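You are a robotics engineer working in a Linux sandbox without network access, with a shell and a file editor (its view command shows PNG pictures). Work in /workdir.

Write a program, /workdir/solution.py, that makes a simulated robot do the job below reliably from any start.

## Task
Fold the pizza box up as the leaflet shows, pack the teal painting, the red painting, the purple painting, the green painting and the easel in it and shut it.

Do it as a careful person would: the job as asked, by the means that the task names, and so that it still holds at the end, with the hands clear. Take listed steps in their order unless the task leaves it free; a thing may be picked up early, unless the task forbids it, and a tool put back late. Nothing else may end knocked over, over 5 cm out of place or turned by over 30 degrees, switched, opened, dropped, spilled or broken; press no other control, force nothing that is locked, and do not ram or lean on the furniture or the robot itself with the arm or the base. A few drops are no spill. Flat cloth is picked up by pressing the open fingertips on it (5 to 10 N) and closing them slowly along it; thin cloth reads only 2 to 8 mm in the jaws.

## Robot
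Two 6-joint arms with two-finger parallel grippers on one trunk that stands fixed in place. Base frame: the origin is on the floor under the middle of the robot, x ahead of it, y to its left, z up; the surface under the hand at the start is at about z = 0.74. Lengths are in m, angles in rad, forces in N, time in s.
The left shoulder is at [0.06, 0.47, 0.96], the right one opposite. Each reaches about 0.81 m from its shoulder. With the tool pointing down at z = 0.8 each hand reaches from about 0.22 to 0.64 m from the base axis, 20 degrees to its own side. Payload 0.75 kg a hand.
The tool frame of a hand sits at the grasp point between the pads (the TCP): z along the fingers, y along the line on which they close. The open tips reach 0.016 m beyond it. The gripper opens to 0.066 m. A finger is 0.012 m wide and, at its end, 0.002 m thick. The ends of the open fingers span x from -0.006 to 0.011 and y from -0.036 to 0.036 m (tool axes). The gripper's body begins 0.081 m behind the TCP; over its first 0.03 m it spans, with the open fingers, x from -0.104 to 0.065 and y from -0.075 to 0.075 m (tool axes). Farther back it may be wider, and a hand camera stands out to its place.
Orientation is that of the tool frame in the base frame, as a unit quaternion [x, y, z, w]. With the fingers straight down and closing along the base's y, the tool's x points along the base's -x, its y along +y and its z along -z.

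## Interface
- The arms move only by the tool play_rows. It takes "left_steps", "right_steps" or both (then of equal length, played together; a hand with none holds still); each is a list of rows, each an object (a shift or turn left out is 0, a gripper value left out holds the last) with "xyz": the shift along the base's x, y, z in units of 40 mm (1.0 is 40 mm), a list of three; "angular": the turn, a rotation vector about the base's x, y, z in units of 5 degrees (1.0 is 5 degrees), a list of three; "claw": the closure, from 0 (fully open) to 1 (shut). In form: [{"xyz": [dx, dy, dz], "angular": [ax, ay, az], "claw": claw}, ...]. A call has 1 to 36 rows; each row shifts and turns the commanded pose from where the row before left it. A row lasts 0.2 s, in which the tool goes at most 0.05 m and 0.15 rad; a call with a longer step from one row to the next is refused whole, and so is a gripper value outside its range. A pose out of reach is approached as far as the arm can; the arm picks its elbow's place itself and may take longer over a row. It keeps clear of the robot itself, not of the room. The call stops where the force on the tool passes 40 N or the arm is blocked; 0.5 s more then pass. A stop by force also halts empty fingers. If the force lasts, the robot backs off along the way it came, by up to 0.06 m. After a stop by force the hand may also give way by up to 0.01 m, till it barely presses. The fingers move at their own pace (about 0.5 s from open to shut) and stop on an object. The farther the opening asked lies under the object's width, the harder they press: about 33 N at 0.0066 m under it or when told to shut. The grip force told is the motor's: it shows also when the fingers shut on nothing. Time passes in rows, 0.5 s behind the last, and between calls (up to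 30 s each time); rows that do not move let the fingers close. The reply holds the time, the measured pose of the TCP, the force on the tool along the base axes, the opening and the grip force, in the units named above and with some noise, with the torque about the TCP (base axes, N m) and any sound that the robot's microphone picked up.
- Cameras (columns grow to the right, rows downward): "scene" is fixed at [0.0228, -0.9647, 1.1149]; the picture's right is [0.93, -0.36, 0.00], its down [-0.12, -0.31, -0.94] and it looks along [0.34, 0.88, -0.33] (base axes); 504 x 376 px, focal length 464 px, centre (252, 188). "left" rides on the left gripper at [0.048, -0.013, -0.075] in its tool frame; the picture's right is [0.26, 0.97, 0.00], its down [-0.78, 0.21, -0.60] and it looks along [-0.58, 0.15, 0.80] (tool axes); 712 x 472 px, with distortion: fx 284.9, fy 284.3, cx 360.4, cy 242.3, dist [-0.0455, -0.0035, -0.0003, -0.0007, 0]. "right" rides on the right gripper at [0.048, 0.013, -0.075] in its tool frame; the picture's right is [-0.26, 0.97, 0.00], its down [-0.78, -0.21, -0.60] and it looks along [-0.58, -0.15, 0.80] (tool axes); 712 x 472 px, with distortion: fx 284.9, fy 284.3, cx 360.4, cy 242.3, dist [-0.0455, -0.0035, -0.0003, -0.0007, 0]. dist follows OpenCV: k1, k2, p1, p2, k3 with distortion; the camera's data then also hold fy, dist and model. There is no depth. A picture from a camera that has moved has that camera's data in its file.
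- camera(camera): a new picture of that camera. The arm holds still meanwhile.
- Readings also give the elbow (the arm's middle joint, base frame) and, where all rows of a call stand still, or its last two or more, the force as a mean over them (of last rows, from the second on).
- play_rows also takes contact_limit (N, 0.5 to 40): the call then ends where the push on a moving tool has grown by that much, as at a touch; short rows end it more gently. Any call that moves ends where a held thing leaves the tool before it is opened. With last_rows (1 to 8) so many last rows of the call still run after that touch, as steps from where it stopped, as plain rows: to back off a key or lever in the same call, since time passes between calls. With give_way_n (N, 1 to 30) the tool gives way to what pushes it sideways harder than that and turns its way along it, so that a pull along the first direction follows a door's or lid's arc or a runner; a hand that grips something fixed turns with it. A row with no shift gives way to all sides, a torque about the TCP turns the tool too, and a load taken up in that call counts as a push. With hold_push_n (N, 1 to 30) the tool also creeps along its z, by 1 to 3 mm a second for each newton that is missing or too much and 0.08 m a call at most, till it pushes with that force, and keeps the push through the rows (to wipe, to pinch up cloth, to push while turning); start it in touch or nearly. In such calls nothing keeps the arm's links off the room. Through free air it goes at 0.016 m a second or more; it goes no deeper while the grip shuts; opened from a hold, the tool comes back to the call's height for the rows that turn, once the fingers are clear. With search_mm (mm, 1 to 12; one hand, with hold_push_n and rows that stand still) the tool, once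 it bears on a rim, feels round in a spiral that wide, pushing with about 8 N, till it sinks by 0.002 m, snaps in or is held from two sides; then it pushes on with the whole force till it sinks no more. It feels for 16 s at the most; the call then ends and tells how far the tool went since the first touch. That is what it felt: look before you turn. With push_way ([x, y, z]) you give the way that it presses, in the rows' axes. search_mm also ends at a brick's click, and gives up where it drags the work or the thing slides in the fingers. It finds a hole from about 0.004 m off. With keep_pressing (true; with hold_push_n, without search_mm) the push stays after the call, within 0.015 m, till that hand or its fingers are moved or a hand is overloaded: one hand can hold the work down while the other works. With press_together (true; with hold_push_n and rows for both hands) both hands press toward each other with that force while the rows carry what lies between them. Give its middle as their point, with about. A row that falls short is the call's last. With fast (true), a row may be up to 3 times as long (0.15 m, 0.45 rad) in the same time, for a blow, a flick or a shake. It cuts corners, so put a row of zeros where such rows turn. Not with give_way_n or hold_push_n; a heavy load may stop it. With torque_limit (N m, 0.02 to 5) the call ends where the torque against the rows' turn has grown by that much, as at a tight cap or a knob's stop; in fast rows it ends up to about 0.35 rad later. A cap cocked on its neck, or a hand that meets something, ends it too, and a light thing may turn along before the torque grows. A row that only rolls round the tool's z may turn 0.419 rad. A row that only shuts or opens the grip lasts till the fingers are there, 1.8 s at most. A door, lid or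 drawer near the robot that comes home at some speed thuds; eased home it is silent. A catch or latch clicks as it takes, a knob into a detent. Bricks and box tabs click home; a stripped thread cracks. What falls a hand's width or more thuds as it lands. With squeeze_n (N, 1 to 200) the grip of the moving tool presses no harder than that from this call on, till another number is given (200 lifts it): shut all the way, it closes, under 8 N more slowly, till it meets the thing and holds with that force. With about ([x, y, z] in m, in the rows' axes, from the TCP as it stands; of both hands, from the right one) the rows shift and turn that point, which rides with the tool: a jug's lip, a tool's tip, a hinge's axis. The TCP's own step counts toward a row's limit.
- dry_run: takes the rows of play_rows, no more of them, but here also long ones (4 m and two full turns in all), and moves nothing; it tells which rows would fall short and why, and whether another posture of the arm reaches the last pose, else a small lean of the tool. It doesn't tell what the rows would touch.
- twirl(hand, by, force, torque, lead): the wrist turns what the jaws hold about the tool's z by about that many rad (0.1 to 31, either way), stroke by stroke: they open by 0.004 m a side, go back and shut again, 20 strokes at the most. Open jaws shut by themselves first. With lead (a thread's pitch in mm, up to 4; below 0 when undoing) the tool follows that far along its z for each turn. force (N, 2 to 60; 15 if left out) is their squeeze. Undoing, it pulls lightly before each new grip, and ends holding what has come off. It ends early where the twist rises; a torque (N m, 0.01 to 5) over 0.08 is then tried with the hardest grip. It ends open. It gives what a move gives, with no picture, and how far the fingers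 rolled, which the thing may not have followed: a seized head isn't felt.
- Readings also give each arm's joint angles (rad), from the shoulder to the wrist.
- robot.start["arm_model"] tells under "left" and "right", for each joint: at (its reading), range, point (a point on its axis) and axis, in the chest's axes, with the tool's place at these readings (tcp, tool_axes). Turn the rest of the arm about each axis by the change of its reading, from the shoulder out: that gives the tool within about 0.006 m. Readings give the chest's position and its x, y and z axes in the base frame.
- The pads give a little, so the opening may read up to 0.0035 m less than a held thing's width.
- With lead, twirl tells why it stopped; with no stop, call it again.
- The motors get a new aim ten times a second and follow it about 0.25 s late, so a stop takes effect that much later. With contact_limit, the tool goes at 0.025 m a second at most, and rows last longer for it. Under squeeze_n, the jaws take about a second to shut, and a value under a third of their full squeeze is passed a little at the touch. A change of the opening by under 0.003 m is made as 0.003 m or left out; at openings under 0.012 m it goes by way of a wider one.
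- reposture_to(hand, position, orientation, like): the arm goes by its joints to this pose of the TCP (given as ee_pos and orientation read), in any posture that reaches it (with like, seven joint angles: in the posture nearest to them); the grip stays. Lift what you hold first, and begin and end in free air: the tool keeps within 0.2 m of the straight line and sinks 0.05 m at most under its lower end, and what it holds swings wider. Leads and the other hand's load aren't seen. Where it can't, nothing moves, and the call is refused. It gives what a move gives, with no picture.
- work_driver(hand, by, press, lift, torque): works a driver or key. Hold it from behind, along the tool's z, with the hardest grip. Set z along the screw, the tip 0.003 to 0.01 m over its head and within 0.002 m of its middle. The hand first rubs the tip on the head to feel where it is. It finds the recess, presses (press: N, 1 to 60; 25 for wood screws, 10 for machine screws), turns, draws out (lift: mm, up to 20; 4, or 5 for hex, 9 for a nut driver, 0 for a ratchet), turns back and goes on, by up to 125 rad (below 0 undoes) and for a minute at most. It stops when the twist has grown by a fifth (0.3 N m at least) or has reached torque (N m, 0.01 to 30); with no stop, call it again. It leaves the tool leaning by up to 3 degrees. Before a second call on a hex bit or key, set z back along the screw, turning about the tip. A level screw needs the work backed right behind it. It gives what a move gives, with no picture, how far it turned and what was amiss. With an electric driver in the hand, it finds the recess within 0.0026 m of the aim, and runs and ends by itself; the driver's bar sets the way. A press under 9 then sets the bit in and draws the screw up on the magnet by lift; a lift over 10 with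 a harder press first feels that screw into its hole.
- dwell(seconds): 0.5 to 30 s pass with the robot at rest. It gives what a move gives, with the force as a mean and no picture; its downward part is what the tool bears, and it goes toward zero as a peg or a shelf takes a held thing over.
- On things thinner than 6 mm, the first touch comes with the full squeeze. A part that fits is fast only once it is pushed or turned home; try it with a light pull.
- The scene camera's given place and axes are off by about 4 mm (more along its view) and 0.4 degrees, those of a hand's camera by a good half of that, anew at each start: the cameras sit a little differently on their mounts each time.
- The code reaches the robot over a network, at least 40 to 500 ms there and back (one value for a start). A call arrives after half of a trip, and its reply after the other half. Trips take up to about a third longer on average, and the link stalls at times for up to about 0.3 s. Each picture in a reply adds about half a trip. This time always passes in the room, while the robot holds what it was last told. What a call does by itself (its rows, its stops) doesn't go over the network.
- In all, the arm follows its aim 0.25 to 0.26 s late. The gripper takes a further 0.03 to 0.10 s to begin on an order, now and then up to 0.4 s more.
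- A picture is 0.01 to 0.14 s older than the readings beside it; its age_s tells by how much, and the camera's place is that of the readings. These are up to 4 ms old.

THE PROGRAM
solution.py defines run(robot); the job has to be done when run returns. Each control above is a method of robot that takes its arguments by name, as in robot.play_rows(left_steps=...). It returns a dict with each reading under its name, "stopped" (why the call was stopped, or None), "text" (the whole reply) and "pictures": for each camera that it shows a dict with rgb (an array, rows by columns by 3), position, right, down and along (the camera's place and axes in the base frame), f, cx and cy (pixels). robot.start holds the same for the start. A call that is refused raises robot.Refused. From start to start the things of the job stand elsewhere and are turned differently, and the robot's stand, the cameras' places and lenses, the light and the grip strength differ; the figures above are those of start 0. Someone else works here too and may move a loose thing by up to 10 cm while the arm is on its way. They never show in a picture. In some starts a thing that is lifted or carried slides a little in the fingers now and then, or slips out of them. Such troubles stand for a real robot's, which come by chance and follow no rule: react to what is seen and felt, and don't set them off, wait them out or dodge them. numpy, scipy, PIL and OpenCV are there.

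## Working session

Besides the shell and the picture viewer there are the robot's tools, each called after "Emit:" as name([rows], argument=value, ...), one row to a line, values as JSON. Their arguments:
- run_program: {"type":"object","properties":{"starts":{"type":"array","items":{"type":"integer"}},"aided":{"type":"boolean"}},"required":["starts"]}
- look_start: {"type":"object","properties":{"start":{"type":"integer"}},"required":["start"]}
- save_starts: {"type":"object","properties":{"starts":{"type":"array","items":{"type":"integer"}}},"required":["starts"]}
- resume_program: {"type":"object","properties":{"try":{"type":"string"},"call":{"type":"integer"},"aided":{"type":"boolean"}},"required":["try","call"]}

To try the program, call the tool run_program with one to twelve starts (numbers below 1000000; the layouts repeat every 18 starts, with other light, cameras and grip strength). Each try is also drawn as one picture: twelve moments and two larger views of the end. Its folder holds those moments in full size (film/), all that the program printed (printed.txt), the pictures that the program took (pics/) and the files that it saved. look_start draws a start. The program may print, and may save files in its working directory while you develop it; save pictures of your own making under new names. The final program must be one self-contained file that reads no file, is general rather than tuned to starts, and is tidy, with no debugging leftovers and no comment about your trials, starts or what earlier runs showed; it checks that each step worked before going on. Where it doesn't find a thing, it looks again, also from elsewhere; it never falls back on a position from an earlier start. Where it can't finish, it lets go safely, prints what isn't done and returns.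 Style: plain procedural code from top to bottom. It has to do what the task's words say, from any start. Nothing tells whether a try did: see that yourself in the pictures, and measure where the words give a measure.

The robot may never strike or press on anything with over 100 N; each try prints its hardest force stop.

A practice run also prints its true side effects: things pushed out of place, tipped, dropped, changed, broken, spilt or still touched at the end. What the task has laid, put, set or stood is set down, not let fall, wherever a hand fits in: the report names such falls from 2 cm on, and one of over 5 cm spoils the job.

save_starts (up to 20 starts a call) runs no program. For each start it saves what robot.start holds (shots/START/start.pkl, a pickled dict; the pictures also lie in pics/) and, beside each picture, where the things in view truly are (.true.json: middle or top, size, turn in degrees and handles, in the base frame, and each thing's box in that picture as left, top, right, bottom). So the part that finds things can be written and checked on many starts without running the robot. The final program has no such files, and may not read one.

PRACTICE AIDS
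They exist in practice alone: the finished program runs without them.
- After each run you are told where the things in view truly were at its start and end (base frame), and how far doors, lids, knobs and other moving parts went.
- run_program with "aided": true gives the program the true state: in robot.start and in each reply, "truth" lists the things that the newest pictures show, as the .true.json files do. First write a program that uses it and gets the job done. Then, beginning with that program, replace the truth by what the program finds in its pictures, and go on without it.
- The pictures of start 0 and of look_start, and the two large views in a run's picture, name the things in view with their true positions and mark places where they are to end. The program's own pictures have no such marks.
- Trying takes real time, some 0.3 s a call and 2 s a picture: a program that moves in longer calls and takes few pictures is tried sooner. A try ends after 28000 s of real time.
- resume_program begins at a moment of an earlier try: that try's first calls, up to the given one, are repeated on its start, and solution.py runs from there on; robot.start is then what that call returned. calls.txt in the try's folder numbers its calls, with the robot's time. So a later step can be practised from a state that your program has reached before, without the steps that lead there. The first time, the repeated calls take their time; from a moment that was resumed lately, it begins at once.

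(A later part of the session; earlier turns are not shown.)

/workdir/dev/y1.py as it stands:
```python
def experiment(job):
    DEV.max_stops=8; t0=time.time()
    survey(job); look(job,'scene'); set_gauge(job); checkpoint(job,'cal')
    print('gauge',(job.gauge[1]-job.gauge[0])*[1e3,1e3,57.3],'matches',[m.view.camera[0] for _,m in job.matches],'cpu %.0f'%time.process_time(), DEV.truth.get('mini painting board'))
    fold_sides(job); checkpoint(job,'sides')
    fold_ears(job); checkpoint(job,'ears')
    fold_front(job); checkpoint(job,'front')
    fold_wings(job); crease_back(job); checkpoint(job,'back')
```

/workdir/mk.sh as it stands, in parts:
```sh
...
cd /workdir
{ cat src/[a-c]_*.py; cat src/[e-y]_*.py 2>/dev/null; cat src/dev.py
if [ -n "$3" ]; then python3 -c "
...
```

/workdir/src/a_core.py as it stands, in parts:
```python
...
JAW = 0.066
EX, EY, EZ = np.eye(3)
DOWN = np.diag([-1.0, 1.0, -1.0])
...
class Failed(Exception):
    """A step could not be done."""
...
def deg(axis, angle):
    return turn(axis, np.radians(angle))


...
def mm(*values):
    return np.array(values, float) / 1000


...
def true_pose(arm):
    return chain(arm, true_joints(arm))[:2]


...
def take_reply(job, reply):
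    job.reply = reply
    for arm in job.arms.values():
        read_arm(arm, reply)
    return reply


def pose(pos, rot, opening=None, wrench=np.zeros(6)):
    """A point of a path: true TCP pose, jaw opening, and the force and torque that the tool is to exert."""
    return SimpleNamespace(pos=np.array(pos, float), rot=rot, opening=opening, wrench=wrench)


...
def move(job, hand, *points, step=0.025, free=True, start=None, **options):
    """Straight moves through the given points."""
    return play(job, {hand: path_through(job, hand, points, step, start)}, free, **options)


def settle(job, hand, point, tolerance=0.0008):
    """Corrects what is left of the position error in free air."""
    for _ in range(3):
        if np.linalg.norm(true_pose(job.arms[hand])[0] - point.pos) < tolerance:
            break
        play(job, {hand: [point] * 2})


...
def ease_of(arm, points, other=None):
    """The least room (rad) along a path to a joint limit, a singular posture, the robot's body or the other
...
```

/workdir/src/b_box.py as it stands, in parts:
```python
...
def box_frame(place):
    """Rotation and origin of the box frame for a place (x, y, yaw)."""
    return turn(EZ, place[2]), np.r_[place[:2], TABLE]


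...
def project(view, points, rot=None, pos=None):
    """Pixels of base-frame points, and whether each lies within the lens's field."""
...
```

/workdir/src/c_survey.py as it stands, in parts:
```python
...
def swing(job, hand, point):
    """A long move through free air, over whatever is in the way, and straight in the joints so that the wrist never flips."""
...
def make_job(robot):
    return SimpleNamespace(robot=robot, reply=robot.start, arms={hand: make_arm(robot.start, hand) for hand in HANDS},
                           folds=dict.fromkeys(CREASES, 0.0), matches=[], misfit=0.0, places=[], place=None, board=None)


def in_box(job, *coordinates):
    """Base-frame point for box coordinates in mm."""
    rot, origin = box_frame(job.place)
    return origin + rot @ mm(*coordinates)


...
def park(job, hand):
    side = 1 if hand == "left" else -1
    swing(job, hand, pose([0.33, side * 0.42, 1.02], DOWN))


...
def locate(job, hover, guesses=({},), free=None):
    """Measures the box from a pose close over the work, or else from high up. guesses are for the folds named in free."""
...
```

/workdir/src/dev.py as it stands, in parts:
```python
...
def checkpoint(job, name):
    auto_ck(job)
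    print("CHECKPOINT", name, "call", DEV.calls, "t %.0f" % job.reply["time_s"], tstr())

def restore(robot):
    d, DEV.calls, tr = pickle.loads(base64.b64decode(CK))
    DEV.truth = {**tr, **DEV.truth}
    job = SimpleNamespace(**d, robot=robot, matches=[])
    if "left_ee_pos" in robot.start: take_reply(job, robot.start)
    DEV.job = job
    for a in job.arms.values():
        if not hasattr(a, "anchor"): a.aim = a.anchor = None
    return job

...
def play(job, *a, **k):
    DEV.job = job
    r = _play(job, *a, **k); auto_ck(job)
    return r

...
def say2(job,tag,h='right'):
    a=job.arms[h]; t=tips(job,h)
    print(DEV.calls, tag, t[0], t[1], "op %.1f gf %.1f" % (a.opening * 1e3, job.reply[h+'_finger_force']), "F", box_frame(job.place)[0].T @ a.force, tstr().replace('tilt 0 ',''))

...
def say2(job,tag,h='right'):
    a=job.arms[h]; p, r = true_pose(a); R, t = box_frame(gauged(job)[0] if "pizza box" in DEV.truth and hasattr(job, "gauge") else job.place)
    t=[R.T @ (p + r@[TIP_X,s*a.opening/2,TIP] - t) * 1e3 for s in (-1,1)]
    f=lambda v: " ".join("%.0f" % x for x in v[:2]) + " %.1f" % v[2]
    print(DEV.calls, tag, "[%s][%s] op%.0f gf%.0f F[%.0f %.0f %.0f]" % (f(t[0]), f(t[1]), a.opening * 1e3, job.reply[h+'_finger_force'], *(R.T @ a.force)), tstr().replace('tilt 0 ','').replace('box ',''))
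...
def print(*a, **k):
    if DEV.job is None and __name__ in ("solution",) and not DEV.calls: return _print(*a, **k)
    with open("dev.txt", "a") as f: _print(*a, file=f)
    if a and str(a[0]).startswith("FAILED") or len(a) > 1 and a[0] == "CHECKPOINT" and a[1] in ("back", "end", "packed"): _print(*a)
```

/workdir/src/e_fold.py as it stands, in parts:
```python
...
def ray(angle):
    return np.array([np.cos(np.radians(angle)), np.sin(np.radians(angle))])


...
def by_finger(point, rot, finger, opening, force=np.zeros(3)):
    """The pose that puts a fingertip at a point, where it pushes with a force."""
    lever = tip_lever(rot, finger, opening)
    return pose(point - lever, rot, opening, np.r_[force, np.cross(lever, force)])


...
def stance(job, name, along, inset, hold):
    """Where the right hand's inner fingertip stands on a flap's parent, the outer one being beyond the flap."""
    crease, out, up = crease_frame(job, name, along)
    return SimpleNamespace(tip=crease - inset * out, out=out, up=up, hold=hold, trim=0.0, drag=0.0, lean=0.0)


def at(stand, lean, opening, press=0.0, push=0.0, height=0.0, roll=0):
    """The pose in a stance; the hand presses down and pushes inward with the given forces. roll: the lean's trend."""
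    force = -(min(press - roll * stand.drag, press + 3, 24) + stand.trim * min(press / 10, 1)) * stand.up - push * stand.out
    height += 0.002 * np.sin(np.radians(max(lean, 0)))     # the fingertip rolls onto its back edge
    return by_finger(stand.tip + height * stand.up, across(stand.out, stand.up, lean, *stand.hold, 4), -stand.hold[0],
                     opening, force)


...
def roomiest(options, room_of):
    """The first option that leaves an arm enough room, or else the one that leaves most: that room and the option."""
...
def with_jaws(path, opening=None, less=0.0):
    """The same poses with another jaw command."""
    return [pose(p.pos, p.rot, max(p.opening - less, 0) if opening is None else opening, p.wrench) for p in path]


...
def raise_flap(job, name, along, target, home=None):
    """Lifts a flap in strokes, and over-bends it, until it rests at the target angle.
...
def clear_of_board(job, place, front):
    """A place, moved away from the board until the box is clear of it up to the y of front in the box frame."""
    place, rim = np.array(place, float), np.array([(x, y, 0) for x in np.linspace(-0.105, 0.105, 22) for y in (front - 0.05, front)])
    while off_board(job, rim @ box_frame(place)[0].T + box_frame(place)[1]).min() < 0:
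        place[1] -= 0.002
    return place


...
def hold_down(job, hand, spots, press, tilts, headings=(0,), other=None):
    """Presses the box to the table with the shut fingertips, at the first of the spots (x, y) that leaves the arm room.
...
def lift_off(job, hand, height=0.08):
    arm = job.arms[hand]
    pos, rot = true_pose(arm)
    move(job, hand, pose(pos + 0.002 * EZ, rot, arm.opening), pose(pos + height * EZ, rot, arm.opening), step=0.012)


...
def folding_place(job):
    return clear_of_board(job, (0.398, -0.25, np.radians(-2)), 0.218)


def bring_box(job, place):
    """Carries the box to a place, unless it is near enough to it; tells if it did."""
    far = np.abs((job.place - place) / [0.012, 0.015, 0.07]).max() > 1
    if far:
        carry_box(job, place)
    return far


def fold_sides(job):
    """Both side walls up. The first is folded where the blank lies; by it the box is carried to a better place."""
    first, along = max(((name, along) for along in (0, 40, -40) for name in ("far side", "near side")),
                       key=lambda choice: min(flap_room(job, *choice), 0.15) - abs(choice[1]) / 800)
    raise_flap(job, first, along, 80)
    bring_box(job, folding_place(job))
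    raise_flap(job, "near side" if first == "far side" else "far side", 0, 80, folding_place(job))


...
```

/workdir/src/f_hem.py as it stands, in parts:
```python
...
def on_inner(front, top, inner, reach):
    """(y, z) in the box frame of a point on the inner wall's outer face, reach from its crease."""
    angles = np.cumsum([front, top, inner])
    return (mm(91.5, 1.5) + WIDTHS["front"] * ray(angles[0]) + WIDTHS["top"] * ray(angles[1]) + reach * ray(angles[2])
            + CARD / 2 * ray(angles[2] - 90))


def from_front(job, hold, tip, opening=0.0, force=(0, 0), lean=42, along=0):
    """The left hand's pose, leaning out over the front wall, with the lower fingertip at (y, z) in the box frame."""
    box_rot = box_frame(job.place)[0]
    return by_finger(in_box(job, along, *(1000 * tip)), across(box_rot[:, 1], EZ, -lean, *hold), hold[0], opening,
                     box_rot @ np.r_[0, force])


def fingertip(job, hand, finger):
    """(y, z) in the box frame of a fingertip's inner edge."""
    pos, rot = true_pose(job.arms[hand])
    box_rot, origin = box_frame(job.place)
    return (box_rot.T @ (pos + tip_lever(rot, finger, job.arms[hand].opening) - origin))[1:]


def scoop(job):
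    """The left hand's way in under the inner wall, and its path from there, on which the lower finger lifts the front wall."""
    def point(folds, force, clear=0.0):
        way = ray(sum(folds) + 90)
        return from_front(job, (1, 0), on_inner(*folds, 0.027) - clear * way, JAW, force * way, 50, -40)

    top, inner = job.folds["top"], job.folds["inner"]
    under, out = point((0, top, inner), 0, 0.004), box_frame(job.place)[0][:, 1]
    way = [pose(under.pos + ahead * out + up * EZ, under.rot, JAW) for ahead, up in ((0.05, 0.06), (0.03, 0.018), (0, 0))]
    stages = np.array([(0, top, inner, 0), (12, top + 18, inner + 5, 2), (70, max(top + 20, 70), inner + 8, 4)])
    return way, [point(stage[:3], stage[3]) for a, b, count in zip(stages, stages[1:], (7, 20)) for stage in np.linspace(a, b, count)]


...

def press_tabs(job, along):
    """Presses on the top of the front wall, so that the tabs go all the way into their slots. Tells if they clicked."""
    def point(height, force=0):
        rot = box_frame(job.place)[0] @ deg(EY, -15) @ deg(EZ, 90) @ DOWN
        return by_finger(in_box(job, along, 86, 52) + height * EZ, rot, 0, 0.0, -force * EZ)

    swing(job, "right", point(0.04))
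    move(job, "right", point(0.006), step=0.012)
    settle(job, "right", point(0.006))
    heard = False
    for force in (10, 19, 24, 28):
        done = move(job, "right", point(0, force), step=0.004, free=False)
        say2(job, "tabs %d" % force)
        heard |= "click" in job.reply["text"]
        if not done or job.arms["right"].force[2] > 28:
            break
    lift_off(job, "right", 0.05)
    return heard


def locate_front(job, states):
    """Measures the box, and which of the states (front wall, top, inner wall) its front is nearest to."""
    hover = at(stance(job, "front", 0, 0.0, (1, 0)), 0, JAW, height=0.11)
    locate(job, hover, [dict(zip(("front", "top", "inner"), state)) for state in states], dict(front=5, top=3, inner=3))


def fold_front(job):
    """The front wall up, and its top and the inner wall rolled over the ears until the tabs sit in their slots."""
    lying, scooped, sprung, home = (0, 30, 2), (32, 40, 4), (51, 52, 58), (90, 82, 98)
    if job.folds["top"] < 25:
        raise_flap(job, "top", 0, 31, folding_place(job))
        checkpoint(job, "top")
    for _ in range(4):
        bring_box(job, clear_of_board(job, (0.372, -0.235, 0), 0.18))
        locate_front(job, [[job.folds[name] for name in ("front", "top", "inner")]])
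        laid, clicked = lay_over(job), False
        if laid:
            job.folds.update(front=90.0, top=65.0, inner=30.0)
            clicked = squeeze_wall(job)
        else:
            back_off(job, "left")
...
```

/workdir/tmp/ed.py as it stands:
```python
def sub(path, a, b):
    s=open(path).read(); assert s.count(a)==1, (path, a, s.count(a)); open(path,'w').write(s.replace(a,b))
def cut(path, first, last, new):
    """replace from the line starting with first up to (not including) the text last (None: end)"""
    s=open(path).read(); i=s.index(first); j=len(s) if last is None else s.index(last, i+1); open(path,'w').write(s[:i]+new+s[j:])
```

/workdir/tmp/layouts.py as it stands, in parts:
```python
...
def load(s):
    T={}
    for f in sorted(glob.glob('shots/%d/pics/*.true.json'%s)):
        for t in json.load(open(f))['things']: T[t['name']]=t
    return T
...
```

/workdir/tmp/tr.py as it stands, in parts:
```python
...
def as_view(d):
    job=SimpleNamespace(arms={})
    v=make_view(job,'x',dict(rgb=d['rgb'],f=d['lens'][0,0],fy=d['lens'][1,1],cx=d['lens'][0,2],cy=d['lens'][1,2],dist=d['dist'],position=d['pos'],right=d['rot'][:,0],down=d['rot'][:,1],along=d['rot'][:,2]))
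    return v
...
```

```bash
cd /workdir && sed -n '/CHECKPOINT top/,/CHECKPOINT front/p' runs/093_start11/dev.txt | grep -v "slide\|tabs" | cut -c1-140 | head -40
```

```text
CHECKPOINT top call 334 t 782 388 -288 y5 t0 | s81,80 fe82,82 be83,82 F-0,32,1
336 locate 381 -286 y4 err [-0.   1.9  0.1] n148 s0.92 d1.3 
343 locate 372 -246 y-0 err [ 0.  -0.  -0.3] n59 s0.84 d0.8 f -0/-0 t 31/32 i -0/1
345 overview 373 -246 y0 err [ 0.4 -0.1 -0.2] n322 s0.86 d0.5 f 2/-0 t 29/32 i -0/1
scoop 41 0.19595038079477992
348 hold ((-10, -35), 20, 0) -0.05 [-6 -32 4.0][-6 -32 4.0] op0 gf26 F[4 3 20] 378 -246 y1 t0 | s81,80 fe82,82 be83,82 F-0,32,1
350 start [-38 131 62.3][-38 173 11.7] op66 gf0 F[-5 7 5] 378 -246 y1 t0 | s81,80 fe82,82 be83,82 F-0,32,1
351 scooped [-31 42 120.1][-31 84 69.5] op66 gf0 F[-7 14 6] 378 -247 y1 t0 | s80,79 fe82,84 be83,82 F69,67,8
352 back [-66 175 63.1][-66 207 35.5] op42 gf0 F[-4 6 2] 377 -247 y1 t0 | s80,79 fe82,83 be83,82 F31,36,2
353 over [-60 119 70.0][-61 151 41.9] op42 gf0 F[-6 10 2] 377 -247 y1 t0 | s80,79 fe82,83 be83,82 F54,45,2
354 over [-59 59 77.2][-60 91 48.5] op43 gf1 F[-9 20 6] 377 -247 y1 t0 | s78,78 fe82,115 be83,82 F94,44,3
355 over [-58 62 63.0][-58 90 37.5] op38 gf3 F[1 0 9] 377 -247 y1 t0 | s73,77 fe82,131 be83,82 F97,56,4
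356 over [-58 63 58.0][-59 92 32.1] op39 gf5 F[-0 2 14] 377 -247 y1 t0 | s78,78 fe82,124 be83,82 F95,66,7
360 205 [45 56 56.0][50 97 53.4] op41 gf6 F[-4 -3 31] 378 -247 y1 t0 | s83,83 fe128,128 be83,82 F93,70,13
  STOP 362 stopped in row 9 (right hand): the force on the tool passed its limit at 47 N (the reading
362 271 [44 58 54.3][48 92 58.0] op34 gf0 F[-7 -6 4] 382 -244 y1 t0 | s87,87 fe113,116 be83,82 F90,81,8
  STOP 363 stopped in row 4 (right hand): the force on the tool passed its limit at 53 N (the reading
363 shut [43 61 46.3][43 61 46.3] op0 gf0 F[1 -0 1] 395 -223 y2 t0 | s88,90 fe90,97 be83,82 F85,78,32
  STOP 367 stopped in row 3 (right hand): the force on the tool passed its limit at 48 N (the reading
372 locate 390 -226 y3 err [  3.3 -29.1   0.5] n46 s0.39 d3.0 f 52/53 t 51/48 i 57/18
374 overview 388 -198 y3 err [ 0.5 -0.4 -0.2] n339 s0.85 d0.7 f 58/53 t 6/48 i 57/18
376 locate 386 -195 y3 err [-0.9  1.6  0.3] n154 s0.93 d1.5 
383 locate 374 -248 y-0 err [-0.4 -2.1 -0.2] n102 s0.97 d2.3 f 55/53 t 6/48 i 62/18
385 overview 375 -248 y-0 err [ 0.  -1.2 -0.1] n359 s0.89 d0.8 f 56/53 t 6/48 i 61/18
scoop 41 0.20638694331142285
388 hold ((-10, -35), 20, 0) -0.05 [-8 -34 4.0][-8 -34 4.0] op0 gf24 F[4 2 19] 380 -247 y1 t0 | s81,80 fe82,83 be82,82 F53,48,18
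389 back [-68 175 63.2][-67 207 35.9] op42 gf0 F[1 -1 4] 380 -247 y0 t0 | s81,80 fe82,83 be82,82 F53,48,18
390 over [-63 120 69.7][-63 151 41.8] op42 gf0 F[-5 9 3] 380 -247 y0 t0 | s81,80 fe82,83 be82,82 F53,48,18
391 over [-61 60 76.5][-61 91 47.9] op43 gf2 F[-8 21 6] 380 -247 y0 t0 | s79,79 fe82,111 be82,82 F94,42,19
392 over [-59 64 63.6][-59 92 38.5] op37 gf1 F[1 2 9] 380 -248 y1 t0 | s76,78 fe82,117 be82,82 F95,46,19
393 over [-58 65 56.0][-59 94 30.5] op38 gf5 F[-2 4 13] 380 -248 y0 t0 | s82,82 fe82,115 be82,82 F92,59,25
  STOP 394 stopped in row 2 (left hand): the held thing left the tool; the commanded pose is now the 
398 205 [43 55 27.7][46 94 25.2] op39 gf1 F[11 8 0] 380 -250 y1 t0 | s90,90 fe90,90 be82,82 F88,94,38
400 271 [45 82 14.1][46 94 16.0] op12 gf11 F[-6 -6 10] 377 -252 y-1 t0 | s89,89 fe91,91 be82,82 F90,69,110
401 shut [45 84 14.0][46 94 15.7] op10 gf32 F[-5 -6 10] 376 -253 y-2 t0 | s89,89 fe90,90 be82,82 F90,70,110
  TXT 404 heard: click, click
409 locate 360 -261 y-2 err [-5.6 -0.9 -0. ] n56 s0.93 d1.2 f 84/90 t 82/80 i 98/100
CHECKPOINT front call 419 t 987 371 -260 y-1 t0 | be82,82
```

```bash
cd /workdir && python3 - <<'EOF'
import sys; sys.path.insert(0,'tmp')
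from ed import *
sub('src/a_core.py','''    job.reply = reply
''','''    job.reply = reply
    job.clicked |= "click" in reply["text"]
''')
sub('src/c_survey.py','place=None, board=None)','place=None, board=None,\n                           clicked=False)')
sub('src/dev.py','''    job = SimpleNamespace(**d, robot=robot, matches=[])
''','''    job = SimpleNamespace(**{"clicked": False, **d}, robot=robot, matches=[])
''')
p='src/e_fold.py'
sub(p,'raise_flap(job, first, along, 80)','raise_flap(job, first, along, 87)')
sub(p,'"far side", 0, 80, folding_place(job))','"far side", 0, 87, folding_place(job))')
p='src/f_hem.py'
cut(p,'def scoop(job):','def press_tabs','''def scoop(job, lean):
    """The left hand's way in, and its path from there, on which the lower finger swings the front wall upright.
    While that wall lies on the table, the finger gets under the inner wall, close to their crease."""
    def point(angle, radius, force=0.0):
        return from_front(job, (1, 0), mm(91.5, 1.5) + radius * ray(angle), JAW, force * ray(angle + 90), lean, -40)

    lying = job.folds["front"] < 18
    first = 5 + job.folds["front"] if lying else max(job.folds["front"] - 25, 10)
    radii, last = ((0.064, 0.058), 99) if lying else ((0.042, 0.036), 90)
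    under, out = point(first, radii[0]), box_frame(job.place)[0][:, 1]
    way = [pose(under.pos + ahead * out + up * EZ, under.rot, JAW) for ahead, up in ((0.06, 0.07), (0.04, 0.024), (0.015, 0.006), (0, 0))]
    return way, [point(angle, np.interp(angle, [15, 60], radii), np.interp(angle, [first, first + 25], [0, 4]))
                 for angle in np.r_[np.arange(first, last, 3), last, last]]


def lay(job, lean):
    """The left hand's main poses as its upper finger lays the inner wall over the ears, while the lower one
    keeps the front wall upright."""
    def point(y, z, opening, force, pitch):
        return from_front(job, (1, pitch), mm(y, z) + opening * ray(-lean), opening, force, lean, -68)

    wide, narrow = mm(38, 28) / ray(lean)[0]
    return [point(175, 64, wide, (0, 0), 0), point(120, 64, wide, (-1, 0), -4), point(80, 63, wide, (-5, -2), -10),
            point(56, 60, wide, (-4, -6), -10), point(65, 50, narrow, (-4, -8), -10), point(65, 46, narrow, (-3, -10), -10)]


def lay_over(job):
    """While the right hand holds the floor down, the left one creases the front wall, lays the inner wall over the ears
    and keeps it there. Tells if its fingertips have come to rest on those two walls."""
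    room, lean = roomiest((41, 45, 49), lambda lean: min(ease_of(job.arms["left"], lay(job, lean)),
                                                         ease_of(job.arms["left"], scoop(job, lean)[1][::8])))
    print("scoop", lean, room)
    way, path = scoop(job, lean)
    hold_down(job, "right", [(-10, -35)], 22, (20,))
    swing(job, "left", way[0])
    move(job, "left", *way[1:], step=0.012)
    say2(job, "start", "left")
    play(job, {"left": path}, free=False)
    say2(job, "scooped", "left")
    move(job, "left", *[from_front(job, (1, 0), mm(y, z), JAW, lean=lean, along=x) for x, y, z in ((-40, 125, 64), (-50, 215, 66))],
         lay(job, lean)[0], step=0.008)
    say2(job, "back", "left")
    for p in lay(job, lean)[1:]:
        move(job, "left", p, step=0.003, free=False)
        say2(job, "over", "left")
    lift_off(job, "right", 0.09)
    return 0.036 < fingertip(job, "left", -1)[1] < 0.068


def straddle(job, angle, gap, press, height=0.0):
    """The right hand's pose with one fingertip on the inner wall, which has turned by angle in all, and the other
    finger before the front wall. At first the hand leans away from the left one."""
    lean, pitch = (np.interp(angle, [185, 205, 230], values) for values in ((-12, -3, 10), (20, 20, 8)))
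    tip = on_inner(90, 90, angle - 180, 0.036)
    stand, span = stance(job, "front", 48, 0, (1, pitch)), mm(93, 50) - tip
    stand.tip = in_box(job, 48, *(1000 * tip))
    opening = max(span @ ray(lean) - 0.087 * max(span @ ray(lean + 90), 0), span[0] / ray(lean)[0]) + gap
    return at(stand, lean, min(opening, JAW), press, height=height)


def back_off(job, hand):
    """Draws a hand back along its fingers, and a little up."""
    pos, rot = true_pose(job.arms[hand])
    move(job, hand, pose(pos + 0.005 * EZ - 0.004 * rot[:, 2], rot), pose(pos + 0.01 * EZ - 0.09 * rot[:, 2], rot), step=0.012)


def slide_tabs_in(job):
    """With the two walls shut in its jaws, the right hand slides down along them, which takes the tabs into their slots."""
    arm = job.arms["right"]
    play(job, {"right": with_jaws([straddle(job, 270, 0, 8)] * 5, 0)}, free=False, squeeze_n=200)
    say2(job, "shut")
    pos, rot = true_pose(arm)
    for squeeze, press in ((9, 8), (9, 14), (9, 20), (12, 25)):
        if job.clicked or fingertip(job, "right", -1)[1] < 0.008:
            break
        pos[2] = true_pose(arm)[0][2]
        play(job, {"right": [pose(pos, rot, 0.0, np.r_[-press * EZ, 0, 0, 0])] * 5}, free=False, squeeze_n=squeeze)
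        say2(job, "slide %d" % press)


def squeeze_wall(job):
    """The right hand takes the inner wall over from the left, and draws it against the front wall."""
    def turning(first, last, gaps, press):
        return {"right": [straddle(job, angle, np.interp(angle, [first, last - 5], gaps), min(angle - 182, press))
                          for angle in np.r_[np.arange(first, last, 2.5), last, last]]}

    arm = job.arms["right"]
    swing(job, "right", straddle(job, 185, 0.016, 0, 0.045))
    move(job, "right", straddle(job, 185, 0.016, 0, 0.008), step=0.012)
    done = play(job, turning(185, 205, (0.016, 0), 8), free=False, squeeze_n=25)
    say2(job, "205")
    back_off(job, "left")
    done = done and play(job, turning(205, 271, (-0.002, -0.002), 8), free=False)
    say2(job, "271")
    if done and 0.007 < arm.opening < 0.024 and fingertip(job, "right", -1)[1] < 0.032:
        slide_tabs_in(job)
    pos, rot = true_pose(arm)
    pos, inward = pos + 0.003 * EZ, -box_frame(job.place)[0][:, 1]
    play(job, {"right": [pose(pos, rot, min(arm.opening + wider, JAW)) for wider in (0.005, 0.011, 0.017, 0.017)]}, free=False, squeeze_n=200)
    if not job.clicked:
        move(job, "right", pose(pos + 0.02 * EZ + 0.005 * inward, rot, JAW), pose(pos + 0.06 * EZ + 0.02 * inward, rot, JAW), step=0.006)
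    lift_off(job, "right")


''')
cut(p,'def press_tabs',None,'''def press_tabs(job, along):
    """Presses on the top of the front wall, so that the tabs go all the way into their slots."""
    def point(height, force=0):
        rot = box_frame(job.place)[0] @ deg(EY, -15) @ deg(EZ, 90) @ DOWN
        return by_finger(in_box(job, along, 86, 52) + height * EZ, rot, 0, 0.0, -force * EZ)

    swing(job, "right", point(0.04))
    move(job, "right", point(0.006), step=0.012)
    settle(job, "right", point(0.006))
    for force in (10, 19, 24, 28):
        done = move(job, "right", point(0, force), step=0.004, free=False)
        say2(job, "tabs %d" % force)
        if not done or job.arms["right"].force[2] > 27 or abs(fingertip(job, "right", 0)[1] - 0.052) > 0.006:
            break
    lift_off(job, "right", 0.05)


def locate_front(job, states, spread):
    """Measures the box, and how its front wall, the wall's top and the inner wall rest, from these first guesses."""
    hover = at(stance(job, "front", 0, 0.0, (1, 0)), 0, JAW, height=0.11)
    locate(job, hover, [dict(zip(("front", "top", "inner"), state)) for state in states], dict(front=spread, top=spread))


def fold_front(job):
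    """The front wall up, and its top and the inner wall rolled over the ears until the tabs sit in their slots."""
    home, sprung = (90, 82, 98), [(0, 32, 1), (10, 60, 2), (30, 45, 3), (50, 45, 10), (51, 52, 58)]
    if job.folds["top"] < 25:
        raise_flap(job, "top", 0, 31, folding_place(job))
        checkpoint(job, "top")
    job.clicked = False
    for _ in range(5):
        bring_box(job, clear_of_board(job, (0.372, -0.235, 0), 0.18))
        locate_front(job, [[job.folds[name] for name in ("front", "top", "inner")]], 2)
        if lay_over(job):
            job.folds.update(front=90.0, top=65.0, inner=30.0)
            squeeze_wall(job)
        else:
            back_off(job, "left")
        park(job, "left")
        locate_front(job, [home] if job.clicked else [home] + sprung, 0.5 if job.clicked else 10)
        for along in (0, 50, -50):
            if job.folds["front"] > 75:
                press_tabs(job, along)
            if job.clicked:
                job.folds.update(dict.fromkeys(("front", "top", "inner", "far side", "near side", "far front ear", "near front ear"), 89.5))
                return
        if job.folds["front"] > 75:
            locate_front(job, sprung[3:], 5)
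    raise Failed("the tabs did not click into their slots")
''')
EOF
./mk.sh dev/y1.py && cat tmp/off.py && python3 - <<'EOF'
import json,glob,numpy as np
for s in range(18):
    fs=glob.glob('/workdir/shots/%d/pics/*.true.json'%s)
    T={}
    for f in fs:
        d=json.load(open(f))
        for t in (d if isinstance(d,list) else d.get('things',d)): T[t['name']]=t
    if not T: print(s,'none'); continue
    print(s,' '.join('%s %.0f,%.0f/%.0f'%(n[:3],*(np.array(T[n]['centre'][:2])*1e3),T[n]['yaw']) for n in ('mini painting board','teal painting','red painting','purple painting','green painting','easel') if n in T))
EOF
```

```text
import sys,pickle
sys.path.insert(0,'/workdir')
from solution import *
def ck(run,call):
    d=pickle.loads(pickle.load(open('/workdir/runs/%s/cks.pkl'%run,'rb'))[call])
    return SimpleNamespace(**d[0])
0 min 396,275/159 tea 472,347/159 red 388,380/160 pur 438,259/157 gre 354,291/161 eas 362,186/159
1 min 442,249/122 tea 546,261/122 red 499,337/122 pur 465,211/120 gre 418,288/124 eas 361,199/122
2 min 570,169/84 tea 660,115/84 red 669,204/85 pur 566,124/83 gre 575,214/86 eas 476,178/84
3 min 431,170/174 tea 485,259/174 red 396,269/175 pur 476,165/173 gre 386,174/176 eas 421,75/174
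4 min 407,267/-113 tea 336,345/-113 red 302,262/-112 pur 424,308/-114 gre 389,225/-111 eas 494,230/-113
5 min 554,100/-111 tea 482,176/-111 red 449,92/-110 pur 570,142/-112 gre 538,58/-109 eas 643,66/-111
6 min 400,65/-73 tea 296,81/-73 red 322,-5/-73 pur 387,108/-75 gre 413,22/-71 eas 491,92/-73
7 min 395,124/-109 tea 320,198/-109 red 290,113/-108 pur 410,167/-110 gre 380,82/-107 eas 485,93/-109
8 tea 624,206/135 red 560,270/136 pur 556,139/133 gre 493,203/137 eas 457,104/135
9 min 545,219/-92 tea 452,267/-92 red 449,178/-91 pur 547,264/-94 gre 543,174/-90 eas 640,215/-92
10 min 387,143/7 tea 355,43/7 red 444,54/8 pur 343,137/6 gre 432,149/9 eas 375,237/7
11 min 442,97/-61 tea 337,90/-61 red 381,11/-60 pur 419,137/-62 gre 464,58/-58 eas 524,144/-61
12 min 379,302/-14 tea 312,220/-14 red 400,198/-13 pur 336,312/-15 gre 423,291/-12 eas 402,394/-14
13 min 427,82/176 tea 479,173/176 red 389,180/176 pur 471,78/174 gre 382,85/178 eas 419,-13/176
14 tea 490,216/-110 red 458,131/-110 pur 579,182/-112 gre 547,98/-108 eas 652,107/-110
15 tea 504,84/8 red 593,97/9 pur 490,179/7 gre 580,191/10 eas 521,279/8
16 tea 462,140/-74 red 487,54/-73 pur 553,167/-75 gre 579,81/-72 eas 657,151/-74
17 min 419,221/-88 tea 323,263/-88 red 325,173/-88 pur 418,266/-90 gre 420,176/-86 eas 514,224/-88
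```

```bash
cd /workdir && ls runs/093_start11/pics | grep left | grep png | tail -4; python3 - <<'EOF'
import pickle,cv2,numpy as np
ims=[]
for r in ('093_start11','093_start6'):
    d=[v for v in pickle.load(open('/workdir/runs/%s/views.pkl'%r,'rb')) if v['camera']=='left'][-2:]
    ims.append(np.hstack([v['rgb'][...,::-1] for v in d]))
cv2.imwrite('/workdir/tmp/a.png',np.vstack(ims))
EOF
```

```text
039_left.png
042_left.png
044_left.png
047_left.png
```

View /workdir/tmp/a.png

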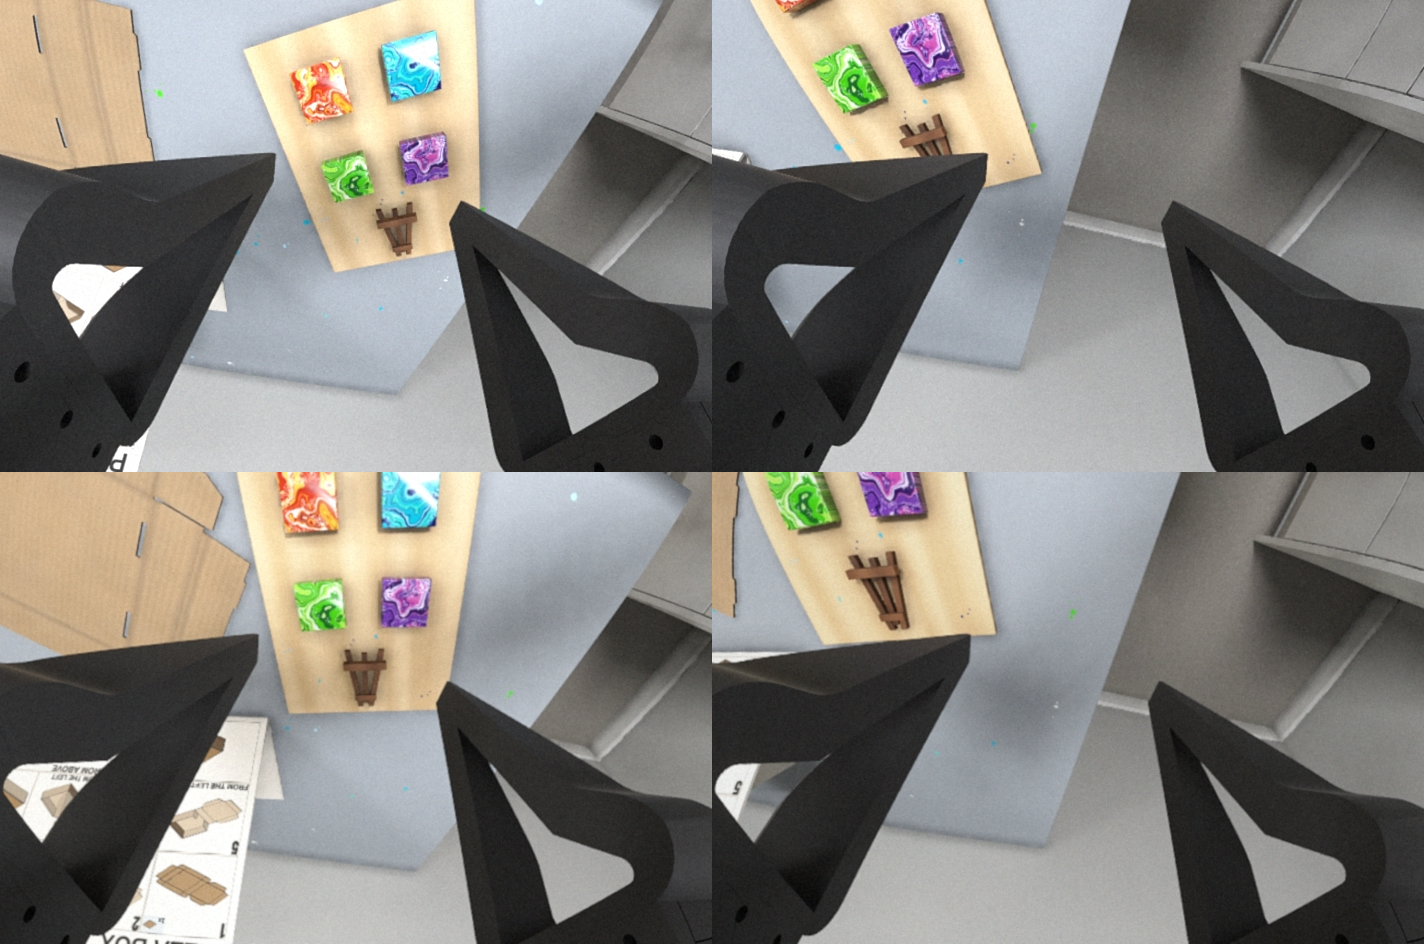

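```bash
cd /workdir/tmp && cat > rect.py <<'EOF'
from tr import *
ims=[]
for r in ('093_start11','093_start6','082_start0'):
    d=[v for v in pickle.load(open('/workdir/runs/%s/views.pkl'%r,'rb')) if v['camera']=='left'][-2:]
    for x in d:
        v=as_view(x); e=x['truth'].get('easel')
        R=deg(EZ,e['yaw']); g=np.mgrid[-0.05:0.05:0.00025,-0.06:0.06:0.00025].transpose(1,2,0)
        P=np.concatenate([g,np.zeros(g.shape[:2]+(1,))],2)@R.T+np.r_[e['centre'][:2],0.760]
        px=project(v,P)[0].astype(np.float32); im=cv2.remap(v.rgb[...,::-1].copy(),px[...,0],px[...,1],cv2.INTER_CUBIC)
        print(r,R.T@(v.pos-e['centre'])*1e3)
        for k in range(0,400,40): im[k,::4]=(255,0,0)
        for k in range(0,480,40): im[::4,k]=(255,0,0)
        ims.append(im)
cv2.imwrite('a.png',np.vstack([np.hstack(ims[:3]),np.hstack(ims[3:])]))
EOF
python3 rect.py
```

```text
093_start11 [  -5.2 -229.   317.6]
093_start11 [-181.2  -74.6  317.7]
093_start6 [  -3.3 -179.   317.4]
093_start6 [-206.6  -63.   317.8]
082_start0 [-11.5 150.9 315.2]
082_start0 [ 23.4 -81.  315.3]
```

View /workdir/tmp/a.png

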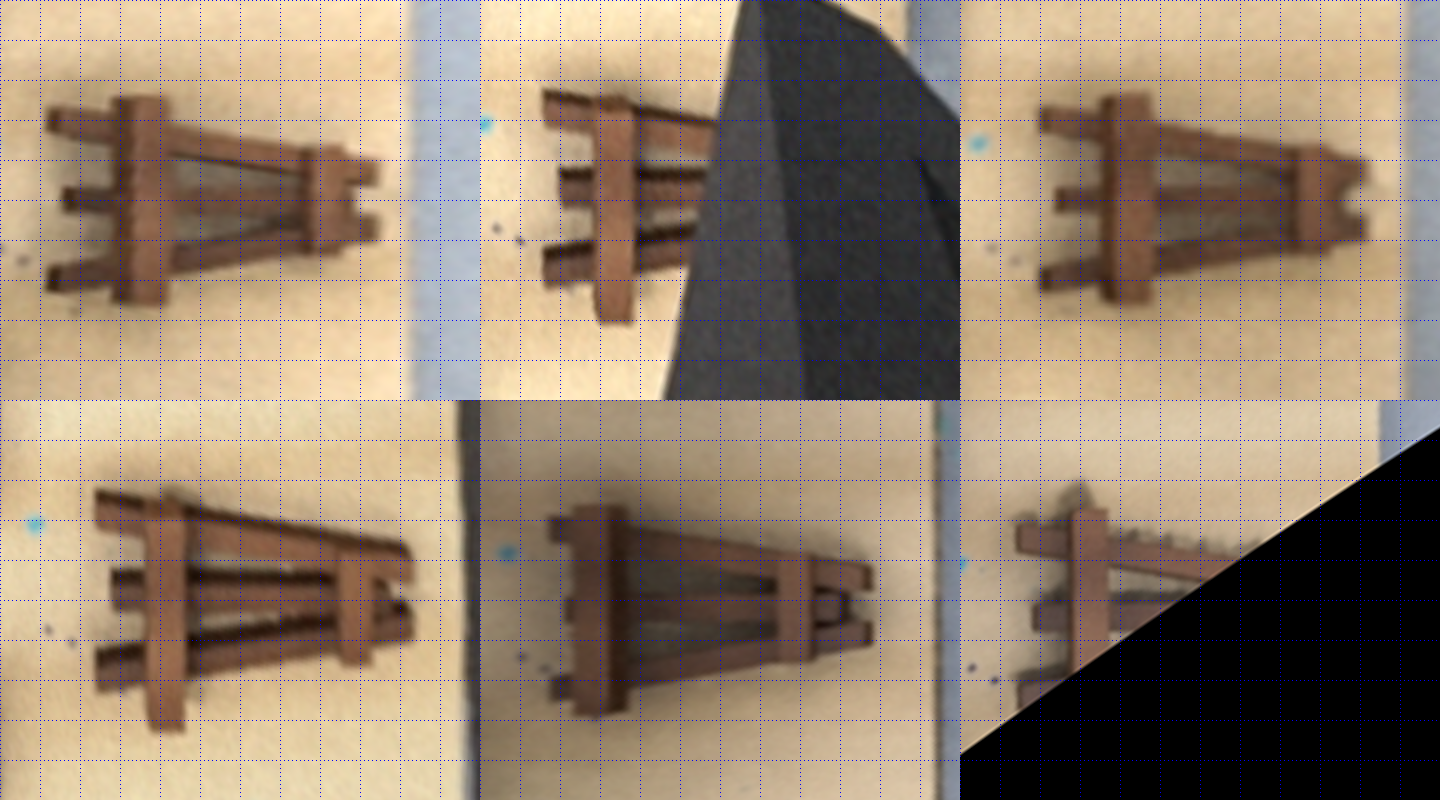

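```bash
cd /workdir/tmp && cat > col.py <<'EOF'
from tr import *
import json
np.set_printoptions(precision=2)
def feat(rgb):
    s=cv2.GaussianBlur(rgb.astype(np.float32),(0,0),0.7)+6
    return np.log(s[...,0]/s[...,1]),np.log(s[...,1]/s[...,2]),s.max(2)
tiles=[]
for s in range(18):
    for cam in ('left','right'):
        rgb=cv2.imread('/workdir/shots/%d/pics/000_%s.png'%(s,cam))[...,::-1]
        d=json.load(open('/workdir/shots/%d/pics/000_%s.true.json'%(s,cam))); T={t['name']:t for t in (d if isinstance(d,list) else d['things'])}
        a,b,v=feat(rgb); out=[]
        def crop(n,m=0):
            l,t,r,bt=T[n]['box']; return (slice(max(t-m,0),max(bt+m,0)),slice(max(l-m,0),max(r+m,0)))
        grey=(np.abs(a)<0.2)&(b<0.02)&(v>100)
        out.append('tab %.2f %.2f %.0f'%(np.median(a[grey]),np.median(b[grey]),np.median(v[grey])))
        if 'easel' in T:
            c=crop('easel',12); k=(a[c]>0.05)&(v[c]>40)
            if k.sum()>1500:
                dark=k&(v[c]<0.62*np.percentile(v[c][k],80)); light=k&(v[c]>np.percentile(v[c][k],50))
                if dark.sum()>150: out.append('easel %s %s %s | board %.2f %.2f %.0f'%(np.percentile(a[c][dark],[25,75]),np.percentile(b[c][dark],[25,75]),np.percentile(v[c][dark],[25,90]).round(),np.median(a[c][light]),np.median(b[c][light]),np.median(v[c][light])))
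        if 'pizza box' in T:
            c=crop('pizza box'); k=(a[c]>0.1)&(b[c]>0.1)&(v[c]>60)
            if k.sum()>2000: out.append('card %s %s %s'%(np.percentile(a[c][k],[50,95]),np.percentile(b[c][k],[50,95]),np.percentile(v[c][k],[5,50]).round()))
        if len(out)>1 and (s%2==0 or 'easel' in out[1]): print(s,cam[0],' | '.join(out))
        if 'red painting' in T and len(tiles)<16:
            im=rgb[crop('red painting',10)]
            if min(im.shape[:2])>45: tiles.append(cv2.resize(im[...,::-1],(160,160),interpolation=cv2.INTER_CUBIC))
while len(tiles)%8: tiles.append(tiles[0]*0)
cv2.imwrite('a.png',np.vstack([np.hstack(tiles[i:i+8]) for i in range(0,len(tiles),8)]))
EOF
python3 col.py
```

```text
0 l tab -0.02 -0.03 159 | easel [0.22 0.3 ] [0.17 0.22] [102. 134.] | board 0.11 0.18 223 | card [0.15 0.17] [0.2  0.22] [118. 152.]
0 r tab -0.03 -0.06 185 | easel [0.17 0.33] [0.15 0.25] [ 73. 129.] | board 0.15 0.22 221 | card [0.16 0.17] [0.21 0.22] [151. 195.]
1 l tab -0.02 -0.04 199 | easel [0.23 0.29] [0.17 0.23] [132. 157.] | board 0.13 0.23 256 | card [0.16 0.17] [0.24 0.26] [182. 219.]
1 r tab 0.03 -0.02 188 | easel [0.31 0.41] [0.26 0.34] [101. 153.] | board 0.19 0.25 254 | card [0.22 0.24] [0.26 0.29] [162. 200.]
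2 l tab -0.03 -0.05 198 | easel [0.22 0.34] [0.22 0.29] [ 92. 127.] | board 0.13 0.23 210 | card [0.15 0.15] [0.21 0.23] [185. 212.]Traceback (most recent call last):
  File "/workdir/tmp/col.py", line 18, in <module>
    c=crop('easel',12); k=(a[c]>0.05)&(v[c]>40)
  File "/workdir/tmp/col.py", line 14, in crop
    l,t,r,bt=T[n]['box']; return (slice(max(t-m,0),max(bt+m,0)),slice(max(l-m,0),max(r+m,0)))
             ~~~~^^^^^^^
KeyError: 'box'
```

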